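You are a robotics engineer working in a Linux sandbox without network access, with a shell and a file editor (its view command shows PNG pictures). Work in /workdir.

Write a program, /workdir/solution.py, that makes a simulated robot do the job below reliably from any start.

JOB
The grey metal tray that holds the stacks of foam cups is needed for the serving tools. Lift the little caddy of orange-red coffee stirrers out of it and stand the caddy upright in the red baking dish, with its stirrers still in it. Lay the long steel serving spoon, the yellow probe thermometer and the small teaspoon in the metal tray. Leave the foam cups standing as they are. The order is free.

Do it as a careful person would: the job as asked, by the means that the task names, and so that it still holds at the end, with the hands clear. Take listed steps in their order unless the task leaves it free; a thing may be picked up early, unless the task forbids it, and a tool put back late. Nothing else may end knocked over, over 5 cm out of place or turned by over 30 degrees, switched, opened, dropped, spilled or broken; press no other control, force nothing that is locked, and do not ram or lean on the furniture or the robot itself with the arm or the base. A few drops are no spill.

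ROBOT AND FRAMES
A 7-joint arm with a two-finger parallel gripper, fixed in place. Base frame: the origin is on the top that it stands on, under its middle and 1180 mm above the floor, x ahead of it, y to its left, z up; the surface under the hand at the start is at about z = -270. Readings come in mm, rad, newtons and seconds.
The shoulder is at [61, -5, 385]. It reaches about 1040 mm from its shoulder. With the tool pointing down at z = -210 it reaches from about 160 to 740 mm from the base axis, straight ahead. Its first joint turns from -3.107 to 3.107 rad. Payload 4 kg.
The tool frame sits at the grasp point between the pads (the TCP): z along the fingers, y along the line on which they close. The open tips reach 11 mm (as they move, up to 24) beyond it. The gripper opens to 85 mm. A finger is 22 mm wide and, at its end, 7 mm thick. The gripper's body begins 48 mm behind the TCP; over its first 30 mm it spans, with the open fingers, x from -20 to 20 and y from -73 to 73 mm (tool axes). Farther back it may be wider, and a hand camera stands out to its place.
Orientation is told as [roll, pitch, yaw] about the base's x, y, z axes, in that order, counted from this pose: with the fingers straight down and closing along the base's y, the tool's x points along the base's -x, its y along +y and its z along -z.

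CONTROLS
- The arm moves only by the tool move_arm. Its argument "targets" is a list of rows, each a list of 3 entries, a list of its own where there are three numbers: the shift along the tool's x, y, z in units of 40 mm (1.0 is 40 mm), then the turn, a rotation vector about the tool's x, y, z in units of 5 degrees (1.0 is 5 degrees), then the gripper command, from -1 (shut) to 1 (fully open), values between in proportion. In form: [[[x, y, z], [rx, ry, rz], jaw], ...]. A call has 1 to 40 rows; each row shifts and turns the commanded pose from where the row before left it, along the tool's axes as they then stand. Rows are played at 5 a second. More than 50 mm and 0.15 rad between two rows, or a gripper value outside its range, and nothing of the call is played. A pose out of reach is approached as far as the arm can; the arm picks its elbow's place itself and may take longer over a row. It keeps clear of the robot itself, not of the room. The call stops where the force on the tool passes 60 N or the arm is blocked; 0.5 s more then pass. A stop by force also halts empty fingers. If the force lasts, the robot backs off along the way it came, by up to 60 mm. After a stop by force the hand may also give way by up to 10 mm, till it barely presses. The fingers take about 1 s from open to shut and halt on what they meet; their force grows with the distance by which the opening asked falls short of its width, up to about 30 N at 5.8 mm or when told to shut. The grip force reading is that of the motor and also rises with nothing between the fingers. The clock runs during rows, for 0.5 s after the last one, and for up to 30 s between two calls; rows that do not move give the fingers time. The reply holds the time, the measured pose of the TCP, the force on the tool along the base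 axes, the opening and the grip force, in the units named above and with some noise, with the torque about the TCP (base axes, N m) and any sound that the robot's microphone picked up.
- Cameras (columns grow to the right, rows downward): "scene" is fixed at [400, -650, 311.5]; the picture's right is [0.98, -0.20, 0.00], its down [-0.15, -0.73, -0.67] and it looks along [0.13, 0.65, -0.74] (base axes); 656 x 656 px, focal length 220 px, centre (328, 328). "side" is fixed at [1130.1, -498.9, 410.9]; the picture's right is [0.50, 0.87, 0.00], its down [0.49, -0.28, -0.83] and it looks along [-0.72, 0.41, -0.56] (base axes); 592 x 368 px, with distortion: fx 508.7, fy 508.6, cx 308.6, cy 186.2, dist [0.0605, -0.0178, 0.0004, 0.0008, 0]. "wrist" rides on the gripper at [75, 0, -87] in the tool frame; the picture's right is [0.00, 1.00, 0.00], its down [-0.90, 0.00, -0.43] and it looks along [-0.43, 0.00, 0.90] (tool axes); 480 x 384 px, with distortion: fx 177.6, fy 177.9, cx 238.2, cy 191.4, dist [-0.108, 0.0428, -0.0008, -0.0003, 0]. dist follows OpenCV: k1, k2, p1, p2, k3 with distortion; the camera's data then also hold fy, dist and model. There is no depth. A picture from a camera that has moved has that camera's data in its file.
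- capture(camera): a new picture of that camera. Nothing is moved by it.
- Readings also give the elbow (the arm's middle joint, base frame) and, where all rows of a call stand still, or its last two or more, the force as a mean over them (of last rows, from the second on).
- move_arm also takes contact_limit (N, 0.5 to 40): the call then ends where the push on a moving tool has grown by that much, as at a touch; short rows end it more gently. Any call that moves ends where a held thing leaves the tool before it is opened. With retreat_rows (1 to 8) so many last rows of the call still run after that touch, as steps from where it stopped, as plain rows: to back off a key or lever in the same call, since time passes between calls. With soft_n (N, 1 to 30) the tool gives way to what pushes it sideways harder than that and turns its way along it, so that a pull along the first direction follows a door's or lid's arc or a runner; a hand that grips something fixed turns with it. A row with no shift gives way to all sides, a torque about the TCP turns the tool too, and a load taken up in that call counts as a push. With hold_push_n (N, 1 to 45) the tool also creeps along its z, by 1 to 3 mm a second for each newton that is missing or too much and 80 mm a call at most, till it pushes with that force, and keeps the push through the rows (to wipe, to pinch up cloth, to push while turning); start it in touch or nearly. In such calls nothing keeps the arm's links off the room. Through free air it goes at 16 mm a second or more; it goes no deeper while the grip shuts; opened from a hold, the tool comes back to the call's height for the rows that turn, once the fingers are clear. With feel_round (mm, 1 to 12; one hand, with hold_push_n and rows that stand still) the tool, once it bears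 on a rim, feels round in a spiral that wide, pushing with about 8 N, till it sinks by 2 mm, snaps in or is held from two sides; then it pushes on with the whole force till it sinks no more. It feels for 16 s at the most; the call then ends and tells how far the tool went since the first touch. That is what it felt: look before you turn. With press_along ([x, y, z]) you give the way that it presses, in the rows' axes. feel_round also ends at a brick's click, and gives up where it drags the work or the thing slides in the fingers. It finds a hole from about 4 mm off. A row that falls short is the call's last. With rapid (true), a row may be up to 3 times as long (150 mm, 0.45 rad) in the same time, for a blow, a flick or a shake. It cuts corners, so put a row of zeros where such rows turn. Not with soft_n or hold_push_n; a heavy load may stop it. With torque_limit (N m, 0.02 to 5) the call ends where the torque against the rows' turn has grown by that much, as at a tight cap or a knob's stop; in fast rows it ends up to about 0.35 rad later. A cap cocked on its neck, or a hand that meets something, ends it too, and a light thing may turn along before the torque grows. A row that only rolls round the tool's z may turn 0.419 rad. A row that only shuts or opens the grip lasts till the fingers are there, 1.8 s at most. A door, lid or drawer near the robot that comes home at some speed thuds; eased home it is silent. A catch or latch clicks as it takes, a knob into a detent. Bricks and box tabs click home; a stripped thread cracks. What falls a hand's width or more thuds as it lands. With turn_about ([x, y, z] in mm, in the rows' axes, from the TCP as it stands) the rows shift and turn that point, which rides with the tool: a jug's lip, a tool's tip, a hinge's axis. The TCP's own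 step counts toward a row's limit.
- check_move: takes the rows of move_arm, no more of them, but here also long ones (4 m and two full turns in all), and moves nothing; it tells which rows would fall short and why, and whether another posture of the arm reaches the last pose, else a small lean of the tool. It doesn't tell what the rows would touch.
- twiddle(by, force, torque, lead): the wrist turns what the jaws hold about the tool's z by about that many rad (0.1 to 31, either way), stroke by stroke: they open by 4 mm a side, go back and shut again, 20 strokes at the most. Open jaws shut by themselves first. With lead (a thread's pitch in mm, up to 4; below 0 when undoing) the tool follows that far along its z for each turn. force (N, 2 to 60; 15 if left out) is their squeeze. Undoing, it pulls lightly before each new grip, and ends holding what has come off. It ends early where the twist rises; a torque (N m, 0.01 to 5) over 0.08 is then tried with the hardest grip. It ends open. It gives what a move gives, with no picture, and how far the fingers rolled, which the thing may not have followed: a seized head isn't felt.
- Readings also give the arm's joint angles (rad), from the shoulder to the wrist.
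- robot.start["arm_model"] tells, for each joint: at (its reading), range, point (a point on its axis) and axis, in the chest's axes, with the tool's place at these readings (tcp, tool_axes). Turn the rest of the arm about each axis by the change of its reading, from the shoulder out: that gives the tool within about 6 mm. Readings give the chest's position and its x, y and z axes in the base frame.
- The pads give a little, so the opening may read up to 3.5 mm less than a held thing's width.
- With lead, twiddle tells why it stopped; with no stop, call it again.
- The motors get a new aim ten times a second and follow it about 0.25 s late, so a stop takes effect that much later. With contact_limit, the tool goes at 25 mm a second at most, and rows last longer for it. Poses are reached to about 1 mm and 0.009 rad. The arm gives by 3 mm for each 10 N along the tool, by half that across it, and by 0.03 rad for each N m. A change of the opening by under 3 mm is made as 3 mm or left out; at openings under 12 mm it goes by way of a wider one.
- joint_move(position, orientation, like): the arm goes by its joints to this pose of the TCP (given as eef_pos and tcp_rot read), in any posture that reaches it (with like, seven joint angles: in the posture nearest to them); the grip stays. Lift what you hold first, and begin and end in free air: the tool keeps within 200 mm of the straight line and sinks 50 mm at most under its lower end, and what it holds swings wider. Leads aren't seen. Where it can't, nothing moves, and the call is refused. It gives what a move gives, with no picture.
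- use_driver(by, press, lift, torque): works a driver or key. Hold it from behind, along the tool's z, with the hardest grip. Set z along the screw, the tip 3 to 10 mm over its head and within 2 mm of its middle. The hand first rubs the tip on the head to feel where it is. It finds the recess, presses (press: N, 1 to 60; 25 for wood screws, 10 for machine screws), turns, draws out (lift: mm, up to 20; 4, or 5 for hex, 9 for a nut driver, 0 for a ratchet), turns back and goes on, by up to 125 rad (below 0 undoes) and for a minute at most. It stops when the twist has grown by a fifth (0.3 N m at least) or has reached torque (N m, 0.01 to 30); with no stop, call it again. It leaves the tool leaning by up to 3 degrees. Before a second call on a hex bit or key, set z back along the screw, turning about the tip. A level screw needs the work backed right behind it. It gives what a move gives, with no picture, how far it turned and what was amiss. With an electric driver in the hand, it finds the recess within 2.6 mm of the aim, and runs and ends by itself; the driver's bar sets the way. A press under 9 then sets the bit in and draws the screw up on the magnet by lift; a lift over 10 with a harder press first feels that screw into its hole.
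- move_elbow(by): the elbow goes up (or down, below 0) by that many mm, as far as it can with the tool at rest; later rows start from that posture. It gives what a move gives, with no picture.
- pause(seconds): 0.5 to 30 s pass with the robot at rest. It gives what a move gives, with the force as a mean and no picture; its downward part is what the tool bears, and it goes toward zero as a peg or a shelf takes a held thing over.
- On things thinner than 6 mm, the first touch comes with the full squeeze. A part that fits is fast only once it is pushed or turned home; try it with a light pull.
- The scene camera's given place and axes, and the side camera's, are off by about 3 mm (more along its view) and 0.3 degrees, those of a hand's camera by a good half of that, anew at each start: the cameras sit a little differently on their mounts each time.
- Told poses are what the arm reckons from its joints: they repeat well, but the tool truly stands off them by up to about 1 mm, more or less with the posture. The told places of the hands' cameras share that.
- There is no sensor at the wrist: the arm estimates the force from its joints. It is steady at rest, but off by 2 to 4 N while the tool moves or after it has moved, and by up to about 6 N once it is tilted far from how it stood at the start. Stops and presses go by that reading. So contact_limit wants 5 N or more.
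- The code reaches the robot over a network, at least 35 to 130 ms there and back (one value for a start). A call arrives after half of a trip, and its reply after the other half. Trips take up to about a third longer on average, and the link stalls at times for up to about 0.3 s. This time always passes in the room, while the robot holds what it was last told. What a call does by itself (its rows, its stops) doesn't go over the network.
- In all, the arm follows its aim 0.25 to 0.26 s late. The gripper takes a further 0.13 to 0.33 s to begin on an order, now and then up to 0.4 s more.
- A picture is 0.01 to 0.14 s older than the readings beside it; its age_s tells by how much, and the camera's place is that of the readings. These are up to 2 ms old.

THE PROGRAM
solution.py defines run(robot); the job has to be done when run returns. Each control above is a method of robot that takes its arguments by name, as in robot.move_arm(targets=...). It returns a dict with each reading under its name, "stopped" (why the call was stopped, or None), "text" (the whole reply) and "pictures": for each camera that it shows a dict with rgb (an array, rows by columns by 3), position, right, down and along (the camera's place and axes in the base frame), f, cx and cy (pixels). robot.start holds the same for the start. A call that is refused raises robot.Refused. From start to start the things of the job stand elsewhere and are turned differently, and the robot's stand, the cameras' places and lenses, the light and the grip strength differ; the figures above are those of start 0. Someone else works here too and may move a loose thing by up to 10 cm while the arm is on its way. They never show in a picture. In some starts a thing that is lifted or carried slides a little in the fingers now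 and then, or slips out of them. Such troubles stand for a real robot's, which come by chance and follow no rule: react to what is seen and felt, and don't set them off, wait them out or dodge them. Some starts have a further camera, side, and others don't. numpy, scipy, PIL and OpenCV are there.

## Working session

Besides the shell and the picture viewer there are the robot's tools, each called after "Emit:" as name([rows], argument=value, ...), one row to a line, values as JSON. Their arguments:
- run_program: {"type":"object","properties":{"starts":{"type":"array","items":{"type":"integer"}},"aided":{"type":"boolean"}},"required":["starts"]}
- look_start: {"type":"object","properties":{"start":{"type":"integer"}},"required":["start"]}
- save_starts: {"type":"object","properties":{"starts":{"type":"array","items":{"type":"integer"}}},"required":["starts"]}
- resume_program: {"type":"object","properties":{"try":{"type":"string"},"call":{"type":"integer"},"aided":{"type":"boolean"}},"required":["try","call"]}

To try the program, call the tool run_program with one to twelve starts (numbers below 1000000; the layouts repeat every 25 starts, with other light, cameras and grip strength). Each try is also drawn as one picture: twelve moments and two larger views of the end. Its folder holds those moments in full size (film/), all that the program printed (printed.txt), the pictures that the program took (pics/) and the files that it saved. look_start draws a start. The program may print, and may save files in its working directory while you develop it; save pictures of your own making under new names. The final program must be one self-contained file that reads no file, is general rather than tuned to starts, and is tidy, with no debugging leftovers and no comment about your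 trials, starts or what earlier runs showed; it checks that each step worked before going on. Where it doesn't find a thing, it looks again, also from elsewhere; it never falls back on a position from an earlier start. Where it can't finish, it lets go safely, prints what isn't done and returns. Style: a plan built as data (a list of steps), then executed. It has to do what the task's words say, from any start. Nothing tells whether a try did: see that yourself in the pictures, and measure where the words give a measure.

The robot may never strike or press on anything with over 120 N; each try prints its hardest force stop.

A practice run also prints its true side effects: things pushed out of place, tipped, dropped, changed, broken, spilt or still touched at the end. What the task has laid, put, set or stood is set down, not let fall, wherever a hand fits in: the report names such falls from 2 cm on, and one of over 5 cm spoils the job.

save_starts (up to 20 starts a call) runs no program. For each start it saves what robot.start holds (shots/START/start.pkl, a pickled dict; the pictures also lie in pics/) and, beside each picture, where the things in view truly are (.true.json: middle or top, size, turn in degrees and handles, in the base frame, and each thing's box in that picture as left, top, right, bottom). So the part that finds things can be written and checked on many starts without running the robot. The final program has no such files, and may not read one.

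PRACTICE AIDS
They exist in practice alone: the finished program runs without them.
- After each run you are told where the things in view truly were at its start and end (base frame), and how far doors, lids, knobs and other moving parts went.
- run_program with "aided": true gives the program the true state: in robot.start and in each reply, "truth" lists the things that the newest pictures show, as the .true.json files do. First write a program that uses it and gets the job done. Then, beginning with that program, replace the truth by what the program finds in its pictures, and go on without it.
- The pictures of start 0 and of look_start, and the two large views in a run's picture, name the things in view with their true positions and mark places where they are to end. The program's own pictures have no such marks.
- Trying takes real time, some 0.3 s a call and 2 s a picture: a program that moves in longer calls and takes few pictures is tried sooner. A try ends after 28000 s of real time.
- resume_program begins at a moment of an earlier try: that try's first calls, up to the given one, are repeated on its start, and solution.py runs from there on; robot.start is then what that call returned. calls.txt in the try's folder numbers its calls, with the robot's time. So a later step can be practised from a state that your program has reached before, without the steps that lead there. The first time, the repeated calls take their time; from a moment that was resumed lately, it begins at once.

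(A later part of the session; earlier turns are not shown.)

```bash
cd /workdir/dev; cat a_geom.py b_things.py
```

```text
"""Move the stirrer caddy from the cup tray into the baking dish and lay three utensils in the tray.

Lengths are in mm and angles in rad. A place is (x, y, yaw) on the counter, in the base frame.
A pose is (x, y, z, heading, lean, roll) of the TCP: heading is the way that the hand's camera side
faces, lean tips the fingers toward that side, and roll tips them along the line on which they close.
"""
import itertools
from collections import Counter
from dataclasses import dataclass
from functools import lru_cache

import cv2
import numpy as np
from scipy.ndimage import distance_transform_edt, gaussian_filter1d
from scipy.spatial.transform import Rotation

UP = np.array([0., 0., 1., 0., 0., 0.])


class Trouble(Exception):
    """A step did not go as planned."""


class NoWay(Trouble):
    """The hand has no clear way to a pose."""


class NotFound(Trouble):
    """A thing shows nowhere on the counter."""


# ---------------------------------------------------------------- geometry

def wrap(angle):
    return (angle + np.pi) % (2 * np.pi) - np.pi


def ramp(value, low, high):
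    return np.clip((value - low) / (high - low), 0, 1)


def unit(angle):
    return np.stack([np.cos(angle), np.sin(angle)], -1)


def combos(*ranges):
    return np.array(list(itertools.product(*ranges)), float)


def turned(xy, angle):
    c, s = np.cos(angle), np.sin(angle)
    return np.stack([c * xy[..., 0] - s * xy[..., 1], s * xy[..., 0] + c * xy[..., 1]], -1)


def placed(place, points, level=0.):
    """Rows (x, y, z, ...) given in a thing's frame, as they lie with the thing at one or many places."""
    place = np.asarray(place, float)[..., None, :]
    out = np.array(np.broadcast_to(points, place.shape[:-2] + points.shape))
    out[..., :2] = turned(points[:, :2], place[..., 2]) + place[..., :2]
    out[..., 2] += level
    return out


def compose(place, inner):
    """The place of something that stands at `inner` in the frame of `place`."""
    place, inner = np.asarray(place, float), np.asarray(inner, float)
    xy = place[..., :2] + turned(inner[..., :2], place[..., 2])
    return np.concatenate([xy, place[..., 2:] + inner[..., 2:]], -1)


def relative(place, xy):
    return turned(xy - place[:2], -place[2])


def tool_axes(pose):
    return Rotation.from_euler("ZYX", pose[..., 3:] * [1, -1, 1]).as_matrix() * [1, -1, -1]


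def beads(start, end, radius):
    """Balls (x, y, z, radius) that fill a rod."""
    count = int(np.ceil(np.linalg.norm(np.subtract(end, start)) / (1.2 * radius))) + 1
    return np.column_stack([np.linspace(start, end, count), np.full(count, float(radius))])


def block(x, y, half_x, half_y, top, bottom=-50., corner=0., margin=3., yaw=0.):
    """An upright obstacle with rounded corners, and the margin to keep from it."""
    return np.array([[x, y, yaw, half_x, half_y, corner, bottom, top, margin]], float)


def walls(half_x, half_y, thick, top):
    return np.vstack([block(s * (half_x - thick / 2), 0, thick / 2, half_y, top, margin=1) for s in (-1, 1)]
                     + [block(0, s * (half_y - thick / 2), half_x, thick / 2, top, margin=1) for s in (-1, 1)])


def blocks_at(place, blocks):
    return np.column_stack([compose(place, blocks[:, :3]), blocks[:, 3:]])


def gap(balls, blocks, level):
    """The least room, beyond the margins, between each set of balls and the blocks."""
    x, y, z, radius = np.moveaxis(balls.astype(np.float32), -1, 0)
    least = np.full(x.shape, 1e4, np.float32)
    for bx, by, yaw, half_x, half_y, corner, bottom, top, margin in blocks.astype(np.float32):
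        c, s = np.cos(yaw), np.sin(yaw)
        u = np.abs(c * (x - bx) + s * (y - by)) - (half_x - corner)
        v = np.abs(c * (y - by) - s * (x - bx)) - (half_y - corner)
        flat = np.hypot(np.maximum(u, 0), np.maximum(v, 0)) + np.minimum(np.maximum(u, v), 0) - corner
        high = np.maximum(z - np.float32(level + top), np.float32(level + bottom) - z)
        room = np.hypot(np.maximum(flat, 0), np.maximum(high, 0)) + np.minimum(np.maximum(flat, high), 0)
        least = np.minimum(least, room - margin)
    return (least - radius).min(-1)


# ---------------------------------------------------------------- the hand

FULL_OPEN = 85.
CAMERA_AT = np.array([75., 0., -87.])


def tip_reach(opening):
    """How far the fingertips reach beyond the TCP; they swing forward as they shut."""
    return np.sqrt(57.15 ** 2 - (opening / 2 - 5) ** 2) - 32.3


@lru_cache(maxsize=None)
def hand_balls(opening):
    tip, half = tip_reach(opening), opening / 2
    parts = [beads((0, -12, -76), (0, 12, -76), 31), beads((0, 0, -110), (0, 0, -310), 42),
             beads((45, 0, -110), (76, 0, -99), 29), beads((60, -24, -149), (60, 24, -149), 27),
             beads((-38, 0, -95), (-38, 0, -112), 26)]
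    for side in (-1, 1):
        knuckle = (0, side * (half + 14), tip - 54)
        parts += [beads((x, side * (half + 3.5), tip - 4), (x, side * (half + 5), tip - 36), 5) for x in (-6.5, 6.5)]
        parts += [beads((0, side * (half + 9), tip - 42), knuckle, 13), beads(knuckle, (0, side * 54, -84), 17),
                  beads((0, side * (half + 3), tip - 54), (0, side * 20, -72), 18)]
    return np.vstack(parts)


def carried(poses, balls):
    """Balls given in the tool's frame, as they lie at each of the poses."""
    centres = poses[:, None, :3] + balls[:, :3] @ tool_axes(poses).transpose(0, 2, 1)
    return np.concatenate([centres, np.broadcast_to(balls[:, 3:], centres.shape[:2] + (1,))], -1)


# ---------------------------------------------------------------- the things

def outline(points, depth=10., side=0, hole=False, closed=True, spacing=6.):
    """Probes (x, y, z, outward x, outward y, depth, side) along a counter-clockwise line.

    depth is how far the thing's colour goes on inside the line. With side 1 a probe counts only where
    the wall under it faces the camera, with -1 only where it does not.
    """
    points = np.column_stack([points, np.broadcast_to(depth, len(points))]).astype(float)
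    if closed:
        points = np.vstack([points, points[:1]])
    run = np.r_[0, np.cumsum(np.linalg.norm(np.diff(points[:, :2], axis=0), axis=1))]
    knots = np.linspace(0, run[-1], max(2, round(run[-1] / spacing)) + 1)
    line = np.column_stack([np.interp(knots, run, column) for column in points.T])
    middle, step = (line[1:] + line[:-1]) / 2, np.diff(line[:, :2], axis=0)
    outward = step[:, ::-1] * [1, -1] / np.linalg.norm(step, axis=1)[:, None] * (-1 if hole else 1)
    return np.column_stack([middle[:, :3], outward, middle[:, 3], np.full(len(middle), side)])


def rounded(half_x, half_y, corner, z, x=0., y=0.):
    quarters = [(1, 1), (-1, 1), (-1, -1), (1, -1)]
    ring = np.vstack([np.multiply(sign, (half_x - corner, half_y - corner))
                      + corner * unit((k + np.linspace(0, 1, 5)) * np.pi / 2) for k, sign in enumerate(quarters)])
    return np.column_stack([ring + (x, y), np.full(len(ring), z)])


def split(probes, key):
    return [probes[key(probes) == value] for value in np.unique(key(probes))]


def spoon_marks(kind, profile, neck, spacing):
    """The marks of a spoon's handle and bowl, from rows of (x, half width, height)."""
    profile = np.array(profile, float)
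    ring = np.vstack([profile * [1, -1, 1], profile[::-1]])
    probes = outline(ring, depth=np.minimum(np.abs(ring[:, 1]), 3 + 0.12 * np.abs(ring[:, 1])), spacing=spacing)
    probes[:, :2] += probes[:, 3:5] * GROW
    probes[:, 5] += GROW
    return tuple((kind, part) for part in split(probes, lambda p: 2 * (p[:, 0] > neck) + (p[:, 1] > 0)))
GROW = 3.


@dataclass(frozen=True)
class Grip:
    """Where a thing may be taken, in its own frame."""
    at: tuple          # choices of the spot along its x, the best first
    across: float      # the heading of the hand; half a turn more will also do
    width: float
    opening: float
    tips: float        # height of the fingertips over the thing's foot
    lean: float
    roll: float


@dataclass(frozen=True, eq=False)
class Thing:
    name: str
    marks: tuple       # the parts that show it: a kind of shade, and probes along its border
    blur: float        # how coarsely it may be looked for
    faint: float       # the least score of a glimpse of it
    sure: float        # the least score of a full sight of it
    blocks: np.ndarray
    balls: np.ndarray = None
    grips: tuple = ()
    floor: tuple = None  # of a container: half length, half width and height
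    rim: float = None

    @property
    def radius(self):
        return max(np.hypot(probes[:, 0], probes[:, 1]).max() for _, probes in self.marks)

    def apart(self, places, other):
        """How far the thing has to move between two places."""
        step = places - other
        return np.hypot(step[..., 0], step[..., 1]) + np.abs(wrap(step[..., 2])) * self.radius / 2


CUP_STACKS = [(-84, -145, 357), (1, -135, 291), (86, -135, 209)]

TRAY = Thing(
    "metal tray",
    tuple(("grey", probes) for probes in split(outline(rounded(135, 210, 14, 28), depth=7, side=-1, spacing=10),
                                               lambda probes: np.abs(probes[:, 3]) > 0.7)),
    blur=12, faint=0.1, sure=0.16, floor=(120, 195, 3), rim=30,
    blocks=np.vstack([walls(135, 210, 12, 30), block(0, 220, 52, 12, 51), block(0, -220, 52, 12, 51)]
                     + [block(x, y, 40, 40, top, corner=40, margin=10) for x, y, top in CUP_STACKS]))

DISH = Thing(
    "baking dish",
    (("red", np.vstack([outline(rounded(125, 85, 30, 59), side=-1, spacing=10),
                        outline(rounded(114, 74, 24, 3), side=1, spacing=10)])),),
    blur=12, faint=0.15, sure=0.3, floor=(100, 62, 5), rim=58,
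    blocks=np.vstack([walls(125, 85, 14, 58), block(137, 0, 13, 33, 56, 42), block(-137, 0, 13, 33, 56, 42)]))

CADDY = Thing(
    "stirrer caddy",
    (("orange", outline([(-29, -14, 46), (-29, -31, 72), (29, -31, 72), (29, -14, 46)], depth=4,
                        closed=False, spacing=4)),
     ("steel", np.vstack([outline([(33, -16, 45), (33, 16, 45), (-33, 16, 45), (-33, -16, 45)], depth=1.2,
                                  closed=False, hole=True, spacing=4),
                          outline([(35, -18, 45), (35, 18, 45), (-35, 18, 45), (-35, -18, 45)], depth=1.2,
                                  closed=False, side=-1, spacing=4)]))),
    blur=5, faint=0.07, sure=0.27,
    blocks=np.vstack([block(0, 0, 35, 18, 46), block(0, -23, 30, 10, 74, margin=0)]),
    balls=np.vstack([beads((-26, y, z), (26, y, z), 11) for y, z in [(-9, 11), (9, 11), (9, 36), (-9, 36), (-24, 62)]]),
    grips=(Grip((0,), np.pi / 2, 70, FULL_OPEN, 22, 0.6, 0), Grip((0,), 0, 36, FULL_OPEN, 25, 0.6, 0)))

SERVING_SPOON = Thing(
    "serving spoon",
    spoon_marks("busy", [(-134, 4, 3), (-128, 8, 3), (-80, 7.5, 5), (0, 5.5, 14), (50, 5, 20), (58, 14, 20),
                         (70, 24, 20), (88, 28.5, 19), (106, 26, 18), (122, 17, 17), (134, 3, 16)], 52, 6),
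    blur=7, faint=0.11, sure=0.35,
    blocks=np.vstack([block(-41, 0, 93, 8, 21), block(93, 0, 41, 29, 22, corner=24)]),
    balls=np.vstack([beads((-127, 0, 7), (50, 0, 14), 8), beads((64, 0, 12), (123, 0, 12), 12)]
                    + [beads((78, y, 12), (106, y, 12), 12) for y in (-16, 16)]),
    grips=(Grip((15, -10, -35), 0, 11, 38, 1, 0.9, 0.26), Grip((15, 30, -20, -60), 0, 11, 28, 1, 0.9, 0.26)))

THERMOMETER = Thing(
    "probe thermometer",
    (("yellow", np.vstack([outline(rounded(50, 19, 6, 19, 60), depth=5, side=-1, spacing=5),
                           outline(rounded(50, 19, 6, 1, 60), depth=5, side=1, spacing=5)])),
     ("yellow", np.vstack([outline(rounded(22.5, 10, 1, 20, 50.5), depth=4, hole=True, spacing=5),
                           outline(rounded(8, 8, 8, 26, 90), depth=4, hole=True, spacing=3)]))),
    blur=6, faint=0.17, sure=0.45,
    blocks=np.vstack([block(60, 0, 50, 19, 20), block(90, 0, 9, 9, 33, corner=9, margin=6), block(-50, 0, 60, 2, 12)]),
    balls=np.vstack([beads((-106, 0, 10), (10, 0, 10), 5), beads((90, 0, 24), (90, 0, 24), 9)]
                    + [beads((19, y, 10), (101, y, 10), 10) for y in (-10, 10)]),
    grips=(Grip((48, 30), 0, 38, 62, 1.5, 0.9, 0.2), Grip((48, 66, 26, 84), 0, 38, 54, 1.5, 0.9, 0.2)))

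TEASPOON = Thing(
    "teaspoon",
    spoon_marks("busy", [(-70, 2.5, 2), (-66, 4.5, 2), (-40, 4.2, 3), (0, 3.2, 9), (21, 2.8, 13), (26, 7, 13),
                         (33, 12.5, 13), (44, 14.5, 12), (55, 13, 11), (64, 8, 11), (70, 2, 10)], 22, 3.5),
    blur=5, faint=0.07, sure=0.4,
    blocks=np.vstack([block(-24, 0, 46, 5, 14), block(46, 0, 24, 15, 14, corner=12)]),
    balls=np.vstack([beads((-66, 0, 5), (22, 0, 9), 5), beads((36, 0, 12), (58, 0, 12), 13)]),
    grips=(Grip((0, -12), 0, 6.4, 30, 1, 0.9, 0.22), Grip((0, -20, -40), 0, 6.4, 22, 1, 0.9, 0.22)))

WOODEN_SPOON = Thing(
    "wooden spoon",
    spoon_marks("brown", [(-149, 5, 7), (66, 5.5, 7), (76, 14, 7), (92, 20, 7), (109, 22, 7), (126, 20, 7),
                          (141, 13, 7), (149, 3, 7)], 68, 8),
    blur=8, faint=0.4, sure=0.4,
    blocks=np.vstack([block(-40, 0, 109, 6, 14), block(109, 0, 40, 22, 14, corner=20)]))

UTENSILS = (SERVING_SPOON, THERMOMETER, TEASPOON)
LOOSE_THINGS = (CADDY, THERMOMETER, WOODEN_SPOON, SERVING_SPOON, TEASPOON)

TILE = 108
COUNTER_DEPTH = 583.   # from the joint at the foot of the bar's wall to the front edge
STRIP_HEIGHT = 160.    # of the wooden strip on that wall
BAR = np.vstack([block(-192, 0, 200, 4000, 272, margin=6), block(-180, 0, 200, 4000, 272, 140),
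                 block(-202, 0, 200, 4000, 475, margin=6)])
STAND = np.vstack([block(14, 45, 108, 176, 102, 45), block(0, 0, 115, 115, 50, corner=115),
                   block(-45, 170, 42, 42, 1200, corner=42), block(60, 0, 50, 50, 330, corner=50)])
```

```bash
cd /workdir/dev; cat c_vision.py
```

```text
# ---------------------------------------------------------------- pictures

class View:
    """A picture, balanced to the white of the tiles, with its camera."""

    def __init__(self, picture, hiding=None):
        self.place = np.array(picture["position"], float)
        self.axes = np.array([picture[key] for key in ("right", "down", "along")], float)
        self.lens = np.array([[picture["f"], 0, picture["cx"]], [0, picture.get("fy", picture["f"]), picture["cy"]],
                              [0, 0, 1]], float)
        self.dist = np.array(picture.get("dist", np.zeros(5)), float)
        rgb = np.asarray(picture["rgb"], np.float32)
        self.free = np.ones(rgb.shape[:2], np.float32) if hiding is None else self.not_hidden(rgb.shape, hiding)
        pixels = rgb[self.free > 0]
        whiteness = pixels.min(1)
        low, high = np.percentile(whiteness, [70, 92])
        self.rgb = rgb / np.maximum(np.median(pixels[(whiteness >= low) & (whiteness <= high)], 0), 1)

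    def not_hidden(self, shape, balls):
        pixels = np.stack(np.meshgrid(np.arange(1., shape[1], 3), np.arange(1., shape[0], 3)), -1)
        flat = cv2.undistortPoints(pixels.reshape(-1, 1, 2), self.lens, self.dist).reshape(-1, 2)
        rays = np.column_stack([flat, np.ones(len(flat))])
        rays /= np.linalg.norm(rays, axis=1)[:, None]
        centres = (balls[:, :3] - self.place) @ self.axes.T
        tangent = (centres ** 2).sum(1) - (balls[:, 3] + 2) ** 2
        apart = tangent > 30 ** 2
        hidden = (rays @ centres[apart].T > np.sqrt(tangent[apart])).any(1).reshape(pixels.shape[:2])
        return 1 - cv2.resize(hidden.astype(np.float32), shape[1::-1], interpolation=cv2.INTER_NEAREST)

    def sample(self, points):
        """The colours seen at a 2-D array of points, and which of the points are in view."""
        seen = ((points - self.place) @ self.axes.T).astype(np.float32)
        depth = np.maximum(seen[..., 2], 1e-3)
        x, y = np.clip(seen[..., 0] / depth, -3, 3), np.clip(seen[..., 1] / depth, -3, 3)
        r2 = x * x + y * y
        k1, k2, p1, p2, k3 = self.dist
        scale = 1 + r2 * (k1 + r2 * (k2 + r2 * k3))
        u = (x * scale + 2 * p1 * x * y + p2 * (r2 + 2 * x * x)) * self.lens[0, 0] + self.lens[0, 2]
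        v = (y * scale + p1 * (r2 + 2 * y * y) + 2 * p2 * x * y) * self.lens[1, 1] + self.lens[1, 2]
        u, v = np.where((r2 < 4.6) & (depth > 1), u, -9).astype(np.float32), v.astype(np.float32)
        return (cv2.remap(self.rgb, u, v, cv2.INTER_LINEAR, borderMode=cv2.BORDER_REPLICATE),
                cv2.remap(self.free, u, v, cv2.INTER_LINEAR) > 0.99)


class Patch:
    """A level rectangle onto which pictures are laid, as if seen from straight above."""

    def __init__(self, place, half, cell, z):
        self.place, self.cell, self.z = np.array(place, float), cell, z
        self.middle = np.round(np.broadcast_to(half, 2) / cell).astype(int)
        spots = np.stack(np.meshgrid(*[np.arange(-n, n + 1) * cell for n in self.middle]), -1)
        self.points = np.dstack([turned(spots, place[2]) + place[:2], np.full(spots.shape[:2], z)])

    def cells(self, points, eye=None):
        """Where points fall on the patch, seen from above or from an eye."""
        xy = points[..., :2]
        if eye is not None:
            xy = eye[:2] + (xy - eye[:2]) / np.maximum((eye[2] - points[..., 2:3]) / (eye[2] - self.z), 0.15)
        return (relative(self.place, xy) / self.cell + self.middle).astype(np.float32)

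    def covered(self, blocks, level, eye=None):
        """The cells that the blocks cover or hide from the eye."""
        mask = np.zeros(self.points.shape[:2], np.uint8)
        for x, y, yaw, half_x, half_y, corner, bottom, top, _ in blocks:
            ring = np.vstack([rounded(half_x, half_y, corner, z) for z in (max(bottom, 0), top)])
            corners = self.cells(placed((x, y, yaw), ring, level), eye)
            cv2.fillConvexPoly(mask, cv2.convexHull(corners.astype(np.int32)), 1)
        return mask > 0


def shade(kind, rgb):
    """How well the colours on a patch fit a kind of surface, from 0 to 1."""
    red, green, blue = np.moveaxis(rgb, -1, 0)
    bright = rgb.max(-1) + 0.04
    if kind == "red":
        return ramp((red - green - np.abs(green - blue)) / bright, 0.2, 0.42)
    if kind == "orange":
        return ramp(red - 1.2 * green, 0.05, 0.7)
    if kind == "yellow":
        return ramp((green - blue - np.abs(red - green)) / bright, 0.15, 0.38)
    if kind == "brown":
        warm = ramp((red - blue) / bright, 0.2, 0.38) * ramp((green - blue) / bright, 0.04, 0.1)
        return warm * (1 - shade("yellow", rgb))
    if kind == "grey":
        return ramp(-np.log(bright), -0.2, 1.3) * ramp(red - blue, 0.2, 0.12)
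    return ramp(rgb.min(-1), 0.25, 0.95)


def busyness(rgb, seen, cell, counts=1.):
    """How much fine contrast a patch has, from 0 to 1; counts tells where that along x and along y counts."""
    smooth = cv2.GaussianBlur(np.log(rgb + P['off']), (0, 0), P['sig'] / cell)
    slopes = np.dstack([np.abs(cv2.Scharr(smooth, -1, *order)).max(-1) for order in ((1, 0), (0, 1))]) / (32 * cell)
    slope = cv2.dilate(np.linalg.norm(slopes * counts, axis=-1), disc(P['rad'], cell))
    return ramp(slope - P['med'] * np.median(slope[seen]), 0, P['top'])


P = dict(off=0.15, sig=1., rad=1.6, med=1.3, top=0.08, grow=5, joint=8, eps=0.1, shrink=0.25, last=0.8, tether=0.008)


def tall(blocks):
    return blocks[blocks[:, 7] > 100]


def disc(radius, cell):
    return cv2.getStructuringElement(cv2.MORPH_ELLIPSE, (2 * max(round(radius / cell), 1) + 1,) * 2)


def agreed(parts):
    """One score from those of a thing's parts: it is high only where all of them are."""
    return np.prod([np.maximum(part, 0) + P['eps'] for part in parts], 0) ** (1 / len(parts)) - P['eps']


def merged(layers):
    """The weighted mean of (values, weights) layers, and the sum of the weights."""
    weight = sum(weights for _, weights in layers)
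    return sum(values * weights for values, weights in layers) / (weight + 1e-6), weight


def overlaid(views, patch, kind):
    samples = [view.sample(patch.points) for view in views]
    return [(shade(kind, rgb), seen.astype(np.float32)) for rgb, seen in samples]


class Scene:
    """What is known of the counter and the things on it."""

    def __init__(self):
        self.level = None       # height of the counter
        self.doubt = 9.         # how far that may be off
        self.counter = None     # its frame: at the foot of the wall, with x toward the front edge
        self.places = {}
        self.certain = set()    # the things that have been seen clearly at their places

    def obstacles(self, *without):
        stand = STAND + [0, 0, 0, 0, 0, 0, -self.level, -self.level, 0]
        things = [blocks_at(place, thing.blocks) for thing, place in self.places.items() if thing not in without]
        return np.vstack([blocks_at(self.counter, BAR), stand] + things)

    def on_counter(self, xy, inset=0.):
        across = relative(self.counter, xy)[..., 0]
        return (across > inset) & (across < COUNTER_DEPTH - inset)

    def container_at(self, points):
        for container, place in self.places.items():
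            if container.floor and (np.abs(relative(place, points[..., :2])) < np.add(container.floor[:2], 6)).all():
                return container
        return None

    def container_of(self, thing):
        return self.container_at(placed(self.places[thing], thing.balls))

    def foot(self, thing, place=None):
        """The height on which a thing stands, at its own place or another."""
        container = None if thing.floor else self.container_at(self.places[thing] if place is None else place)
        return self.level + (container.floor[2] if container else 0)

    def touched(self, rise):
        """Take note that the counter was felt so much higher than thought."""
        self.level, self.doubt = self.level + rise, 4.
        return rise

    def find_level(self, views, around):
        """The counter's height: that at which the views agree on a red patch of the dish's size."""
        best = (0., None)
        for z in around[2] - np.arange(200., 950., 15.):
            patch = Patch((*around[:2], 0), 900, 12, z)
            mean, seen = merged(overlaid(views, patch, "red"))
            red = (mean * seen / (seen + 1)) ** 2
            blob = cv2.GaussianBlur(red, (0, 0), 4) - cv2.GaussianBlur(red, (0, 0), 8)
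            if blob.max() > best[0]:
                best = (blob.max(), patch.points.reshape(-1, 3)[blob.argmax()])
        if best[1] is None:
            return False
        self.level = best[1][2] - 35
        self.places[DISH] = self.find(DISH, views, best[1][:2], 80)[0]
        return self.settle_level(views)

    def settle_level(self, views):
        self.places[DISH], score, rise = self.fit(DISH, views, self.places[DISH], with_height=True)
        self.level += rise
        return score > DISH.sure

    def find_counter(self, views):
        """The counter's frame, from its front edge over the brown floor and the strip on its wall."""
        centre = self.places[DISH][:2]
        top, strip = (Patch((*centre, 0), 800, 5, self.level + z) for z in (0, STRIP_HEIGHT))
        spots = (top.points[..., :2] - centre).reshape(-1, 2)
        layers = overlaid(views, top, "brown")
        maps = ((np.max([values * seen for values, seen in layers], 0) + merged(layers)[0]) / 2,
                merged(overlaid(views, strip, "brown"))[0])
        depth = round(COUNTER_DEPTH / 2)

        def best_offset(yaw):
            bins = np.round(spots @ unit(yaw) / 2).astype(int) + 600
            floor, wood = (np.r_[0, np.cumsum(np.bincount(bins, values.ravel(), 1200))] for values in maps)
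            wall = np.arange(600 - depth, 600)

            def band(sums, start, end):
                return (sums[wall + end] - sums[wall + start]) / (end - start)

            score = (band(floor, depth, depth + 8) - band(floor, depth - 8, depth) + band(floor, depth, depth + 40)
                     - band(floor, 20, depth) - band(floor, -40, 0)
                     + band(wood, 4, 14) - (band(wood, -21, -6) + band(wood, 24, 39)) / 2)
            return score.max(), yaw, (wall[score.argmax()] - 600.5) * 2

        _, yaw, _ = max(best_offset(yaw) for yaw in np.radians(np.arange(0, 360, 2)))
        _, yaw, offset = max(best_offset(yaw + turn) for turn in np.radians(np.arange(-2, 2.1, 0.2)))
        self.counter = np.r_[unit(yaw) * (offset + centre @ unit(yaw)), wrap(yaw)]

    @property
    def middle(self):
        """The middle of the counter's depth, abreast of the dish."""
        return compose(self.counter, (COUNTER_DEPTH / 2, relative(self.counter, self.places[DISH][:2])[1], 0))

    def find_joints(self, views):
        """Set the counter's frame exactly, on a crossing of the joints between its tiles."""
        patch = Patch(self.middle, (COUNTER_DEPTH / 2 - 25, 600), 2, self.level)
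        busy, weight = merged([(busyness(rgb, weight > 0, patch.cell), weight)
                               for _, rgb, weight in self.samples(views, patch, self.obstacles())])

        def crossing(frame):
            bins = np.round(relative(frame, patch.points[..., :2])).astype(int).reshape(-1, 2).T % TILE
            combs = [np.divide(*[gaussian_filter1d(np.bincount(row, values.ravel(), TILE), 2, mode="wrap")
                                 for values in (busy * weight, weight + 1e-6)]) for row in bins]
            shift = (np.argmax(combs, 1) + TILE / 2) % TILE - TILE / 2
            return np.max(combs, 1).sum(), tuple(compose(frame, (*shift, 0)))

        pivot = self.middle
        frames = [compose(pivot + (0, 0, turn), (-COUNTER_DEPTH / 2, 0, 0)) for turn in np.linspace(-0.02, 0.02, 21)]
        self.counter = np.array(max(map(crossing, frames))[1])

    def search(self, thing, views, empty=()):
        """Look for a thing all over the counter, but not at the empty places; the score of what is found."""
        place, score = self.find(thing, views, self.middle[:2], (COUNTER_DEPTH / 2, 900), empty)
        if score > thing.faint / 2:
            self.places[thing] = place
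        if score > thing.sure:
            self.certain.add(thing)
        return score

    def search_loose(self, views, empty):
        """Look anew for the loose things that are not certain, so that a wrong guess at one cannot hide another."""
        lost = [thing for thing in LOOSE_THINGS if thing not in self.certain]
        self.places = {thing: place for thing, place in self.places.items() if thing not in lost}
        for thing in lost:
            self.search(thing, views, empty.get(thing, ()))

    def update(self, thing, views):
        """Look for a thing near its last place; the score of what is found."""
        place, score = self.find(thing, views, self.places[thing][:2], 130)
        if score > 0.6 * thing.sure:
            self.places[thing] = place
        return score

    def still_there(self, thing, views):
        """Whether the views show a thing where it was. A container counts as there unless they show it elsewhere."""
        place, score, _ = self.fit(thing, views, self.places[thing], tether=P['tether'])
        if not thing.floor:
            return score > thing.faint and thing.apart(place, self.places[thing]) < 12
        other, better = self.find(thing, views, place[:2], 110)
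        return better < max(thing.sure, 1.5 * score) or np.hypot(*(other - self.places[thing])[:2]) < 20

    def samples(self, views, patch, hiding):
        """For each view that shows the patch: the view, its colours, and the weight of each cell."""
        for view in views:
            rgb, seen = view.sample(patch.points)
            if self.counter is not None:
                seen &= self.on_counter(patch.points[..., :2], -30) & ~patch.covered(hiding, self.level, view.place)
            seen = cv2.erode(seen.astype(np.uint8), disc(P['grow'], patch.cell)) > 0
            if seen.any():
                way = view.place - patch.points
                yield view, rgb, (seen * 300 ** 2 * way[..., 2] / np.linalg.norm(way, axis=-1) ** 3).astype(np.float32)

    def unlined(self, patch, eye):
        """Where contrast across and along the counter is not that of its joints, its edge or the floor."""
        ground = eye[:2] + (patch.points[..., :2] - eye[:2]) * (eye[2] - self.level) / (eye[2] - patch.z)
        ground = relative(self.counter, ground)
        free = np.abs((ground + TILE / 2) % TILE - TILE / 2) > P['joint'] + np.linalg.norm(patch.points - eye, axis=-1)[..., None] / 180
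        floors = [blocks_at(place, block(0, 0, *np.add(thing.floor[:2], 12), 3))[0]
                  for thing, place in self.places.items() if thing.floor]
        free |= patch.covered(floors, self.level, eye)[..., None]
        return free & (ground[..., :1] < COUNTER_DEPTH - np.array([14, 3]))

    def layers(self, thing, views, patch, place=None):
        """For each view of the patch: the view, the thing's shades, and the weight of each cell."""
        hiding = None if self.counter is None else self.obstacles(thing)
        if thing.floor and hiding is not None:
            hiding = tall(hiding if place is None else np.vstack([hiding, blocks_at(place, thing.blocks)]))
        return [(view, {kind: busyness(rgb, weight > 0, patch.cell, self.unlined(patch, view.place))
                        if kind == "busy" else shade(kind, rgb) for kind in dict(thing.marks)}, weight)
                for view, rgb, weight in self.samples(views, patch, hiding)]

    def guesses(self, thing, views, around, half):
        """The likeliest places for a thing within a rectangle."""
        cell = thing.blur / 1.6
        height = np.mean([probes[:, 2].mean() for _, probes in thing.marks])
        patch = Patch((*around, 0 if self.counter is None else self.counter[2]), np.add(half, thing.radius), cell,
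                      self.level + height)
        layers = self.layers(thing, views, patch)
        if not layers:
            return []
        maps = {kind: merged([(shades[kind], weight) for _, shades, weight in layers])[0].astype(np.float32)
                for kind in dict(thing.marks)}
        if thing.floor:
            unseen = sum(weight for _, _, weight in layers) == 0
            nearest = tuple(distance_transform_edt(unseen, return_distances=False, return_indices=True))
            maps = {kind: values[nearest] for kind, values in maps.items()}
        size = int(thing.radius / cell) + 6
        peaks = []
        yaws = np.arange(0, np.pi if thing.floor else 2 * np.pi, np.clip(thing.blur / thing.radius, 0.065, 0.13))
        if thing is TRAY and TRAY in self.places:
            yaws = self.places[TRAY][2] - patch.place[2] + np.linspace(-0.65, 0.65, 21)
        for yaw in yaws:
            parts = []
            for kind, probes in thing.marks:
                stencil = np.zeros((2 * size + 1, 2 * size + 1), np.float32)
                for points, sign in zip(probe_pairs(probes, 1.3 * thing.blur), (1, -1)):
                    column, row = np.round(turned(points[:, :2], yaw) / cell + size).astype(int).T
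                    np.add.at(stencil, (row, column), sign / len(points))
                parts.append(cv2.filter2D(maps[kind], -1, cv2.GaussianBlur(stencil, (0, 0), 0.7),
                                          borderType=cv2.BORDER_REPLICATE))
            match = agreed(parts)
            for _ in range(2):
                _, score, _, (column, row) = cv2.minMaxLoc(match)
                peaks.append((score, np.r_[patch.points[row, column, :2], patch.place[2] + yaw]))
                cv2.circle(match, (column, row), size, 0, -1)
        guesses = []
        for _, place in sorted(peaks, key=lambda peak: -peak[0]):
            new = all(np.hypot(*(place - other)[:2]) > 4 * thing.blur or abs(wrap(place[2] - other[2])) > 0.4
                      for other in guesses)
            if new and len(guesses) < 7 and self.possible(thing, place):
                guesses.append(place)
        return guesses

    def possible(self, thing, place):
        """Whether a thing at that place would rest on the counter, clear of the wall and in front of the robot."""
        if self.counter is None:
            return True
        border = np.vstack([placed(place, probes[:, :3]) for _, probes in thing.marks])
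        middle = border[:, :2].mean(0)
        return (self.on_counter(middle) and 200 < np.hypot(*middle) < 1400 and abs(np.arctan2(*middle[::-1])) < 2.1
                and relative(self.counter, border[:, :2])[:, 0].min() > -20)

    def cups_seen(self, views, place):
        """How much busier the floor of a tray at that place is where its cups would hide it than elsewhere."""
        patch = Patch(place, np.subtract(TRAY.floor[:2], 10), 2, self.level + 10)
        cups, floor = [(0, 0)], [(0, 0)]
        for view, rgb, weight in self.samples(views, patch, tall(self.obstacles(TRAY))):
            busy = busyness(rgb, weight > 0, patch.cell)
            hidden = patch.covered(blocks_at(place, tall(TRAY.blocks)), self.level, view.place)
            near = cv2.dilate(hidden.astype(np.uint8), disc(12, patch.cell)) > 0
            for sums, part in ((cups, weight * hidden), (floor, weight * ~near)):
                sums.append(((busy * part).sum() / (part.sum() + 1e-6), part.sum()))
        return merged(cups)[0] - merged(floor)[0]

    def wooden(self, thing, views, place):
        """Whether the bowl of a spoon at that place is brown all over."""
        middle, _, _, _, half_width = thing.blocks[-1, :5]
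        patch = Patch(compose(place, (middle, 0, 0)), half_width / 2, 2, self.level + 10)
        return merged([(0, 0)] + [(shade("brown", rgb).mean(), weight.mean())
                                  for _, rgb, weight in self.samples(views, patch, [])])[0] > 0.8

    def find(self, thing, views, around, half, empty=()):
        """The best place for a thing within a rectangle, and its score."""
        guesses = self.guesses(thing, views, around, half)
        if thing is TRAY and TRAY not in self.places:
            fits = [self.fit(thing, views, place + (0, 0, turn)) for place in guesses for turn in (0, np.pi)]
            fits = [(place, score + 0.5 * self.cups_seen(views, place)) for place, score, _ in fits]
        else:
            fits = [self.fit(thing, views, place)[:2] for place in guesses]
        if thing in (SERVING_SPOON, TEASPOON):
            fits = [(place, score) for place, score in fits if not self.wooden(thing, views, place)]
        fits = [(place, score) for place, score in fits if all(thing.apart(place, other) > 25 for other in empty)]
        return max(fits, key=lambda found: found[1], default=(np.r_[around, 0], 0.))

    def fit(self, thing, views, place, with_height=False, tether=0.):
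        """Settle a thing's outline into the views: its place, its score, and how much higher it stands."""
        yaw = 0 if self.counter is None else self.counter[2]
        foot = self.foot(thing, place)
        patch = Patch((*place[:2], yaw), thing.radius + 60, thing.blur / 5, foot + 10)
        layers = self.layers(thing, views, patch, place)
        state, score = np.r_[place, foot], 0.
        moves = combos(*[(-1, 0, 1)] * 3, (-1, 0, 1) if with_height else (0,)) * [1, 1, 1 / thing.radius, 1]
        for reach, step in thing.blur * np.array([(1.5, 1), (1.1, 0.5), (P['last'], 0.25), (P['last'], 0.1)]):
            for _ in range(6):
                tries = state + moves * step
                scores = self.scores(thing, layers, patch, tries, reach) - tether * thing.apart(tries[:, :3], place)
                if scores.max() <= scores[len(moves) // 2]:
                    break
                state = tries[scores.argmax()]
            score = scores.max()
        return np.r_[state[:2], wrap(state[2])], float(score), state[3] - foot

    def scores(self, thing, layers, patch, states, reach):
        """For states (x, y, yaw, foot): the contrast across the borders of the thing's parts."""
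        parts = []
        for kind, probes in thing.marks:
            pairs = [placed(states[:, :3], points, states[:, 3:]) for points in probe_pairs(probes, reach)]
            outward = np.tile(turned(probes[:, 3:5], states[0, 2]), (2, 1))
            sights = [(0, np.zeros(pairs[0].shape[:2]))]
            for view, shades, weights in layers:
                inner, outer = (patch.cells(points, view.place) for points in pairs)
                way = view.place - pairs[0][0]
                facing = np.sign((way[:, :2] * outward).sum(1) - 0.2 * way[:, 2])
                weight = np.minimum(*[cv2.remap(weights, at, None, cv2.INTER_NEAREST) for at in (inner, outer)])
                contrast = np.subtract(*[cv2.remap(shades[kind], at, None, cv2.INTER_LINEAR) for at in (inner, outer)])
                sights.append((contrast, weight * (facing * np.tile(probes[:, 6], 2) >= 0)))
            contrast, weight = merged(sights)
            shown = np.minimum(weight * (thing.blur / 2) ** 2, 1)
            parts.append((contrast * shown).mean(1) / (shown.mean(1) + P['shrink']))
        return agreed(parts)


def probe_pairs(probes, reach):
    """Points just inside and just outside an outline, at half of the reach and at all of it."""
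    outward = np.column_stack([probes[:, 3:5], np.zeros(len(probes))])
    inner = [probes[:, :3] - outward * depth for depth in (np.minimum(reach / 2, probes[:, 5:6]), probes[:, 5:6])]
    outer = [probes[:, :3] + outward * reach * part for part in (0.5, 1)]
    return np.vstack(inner), np.vstack(outer)
```

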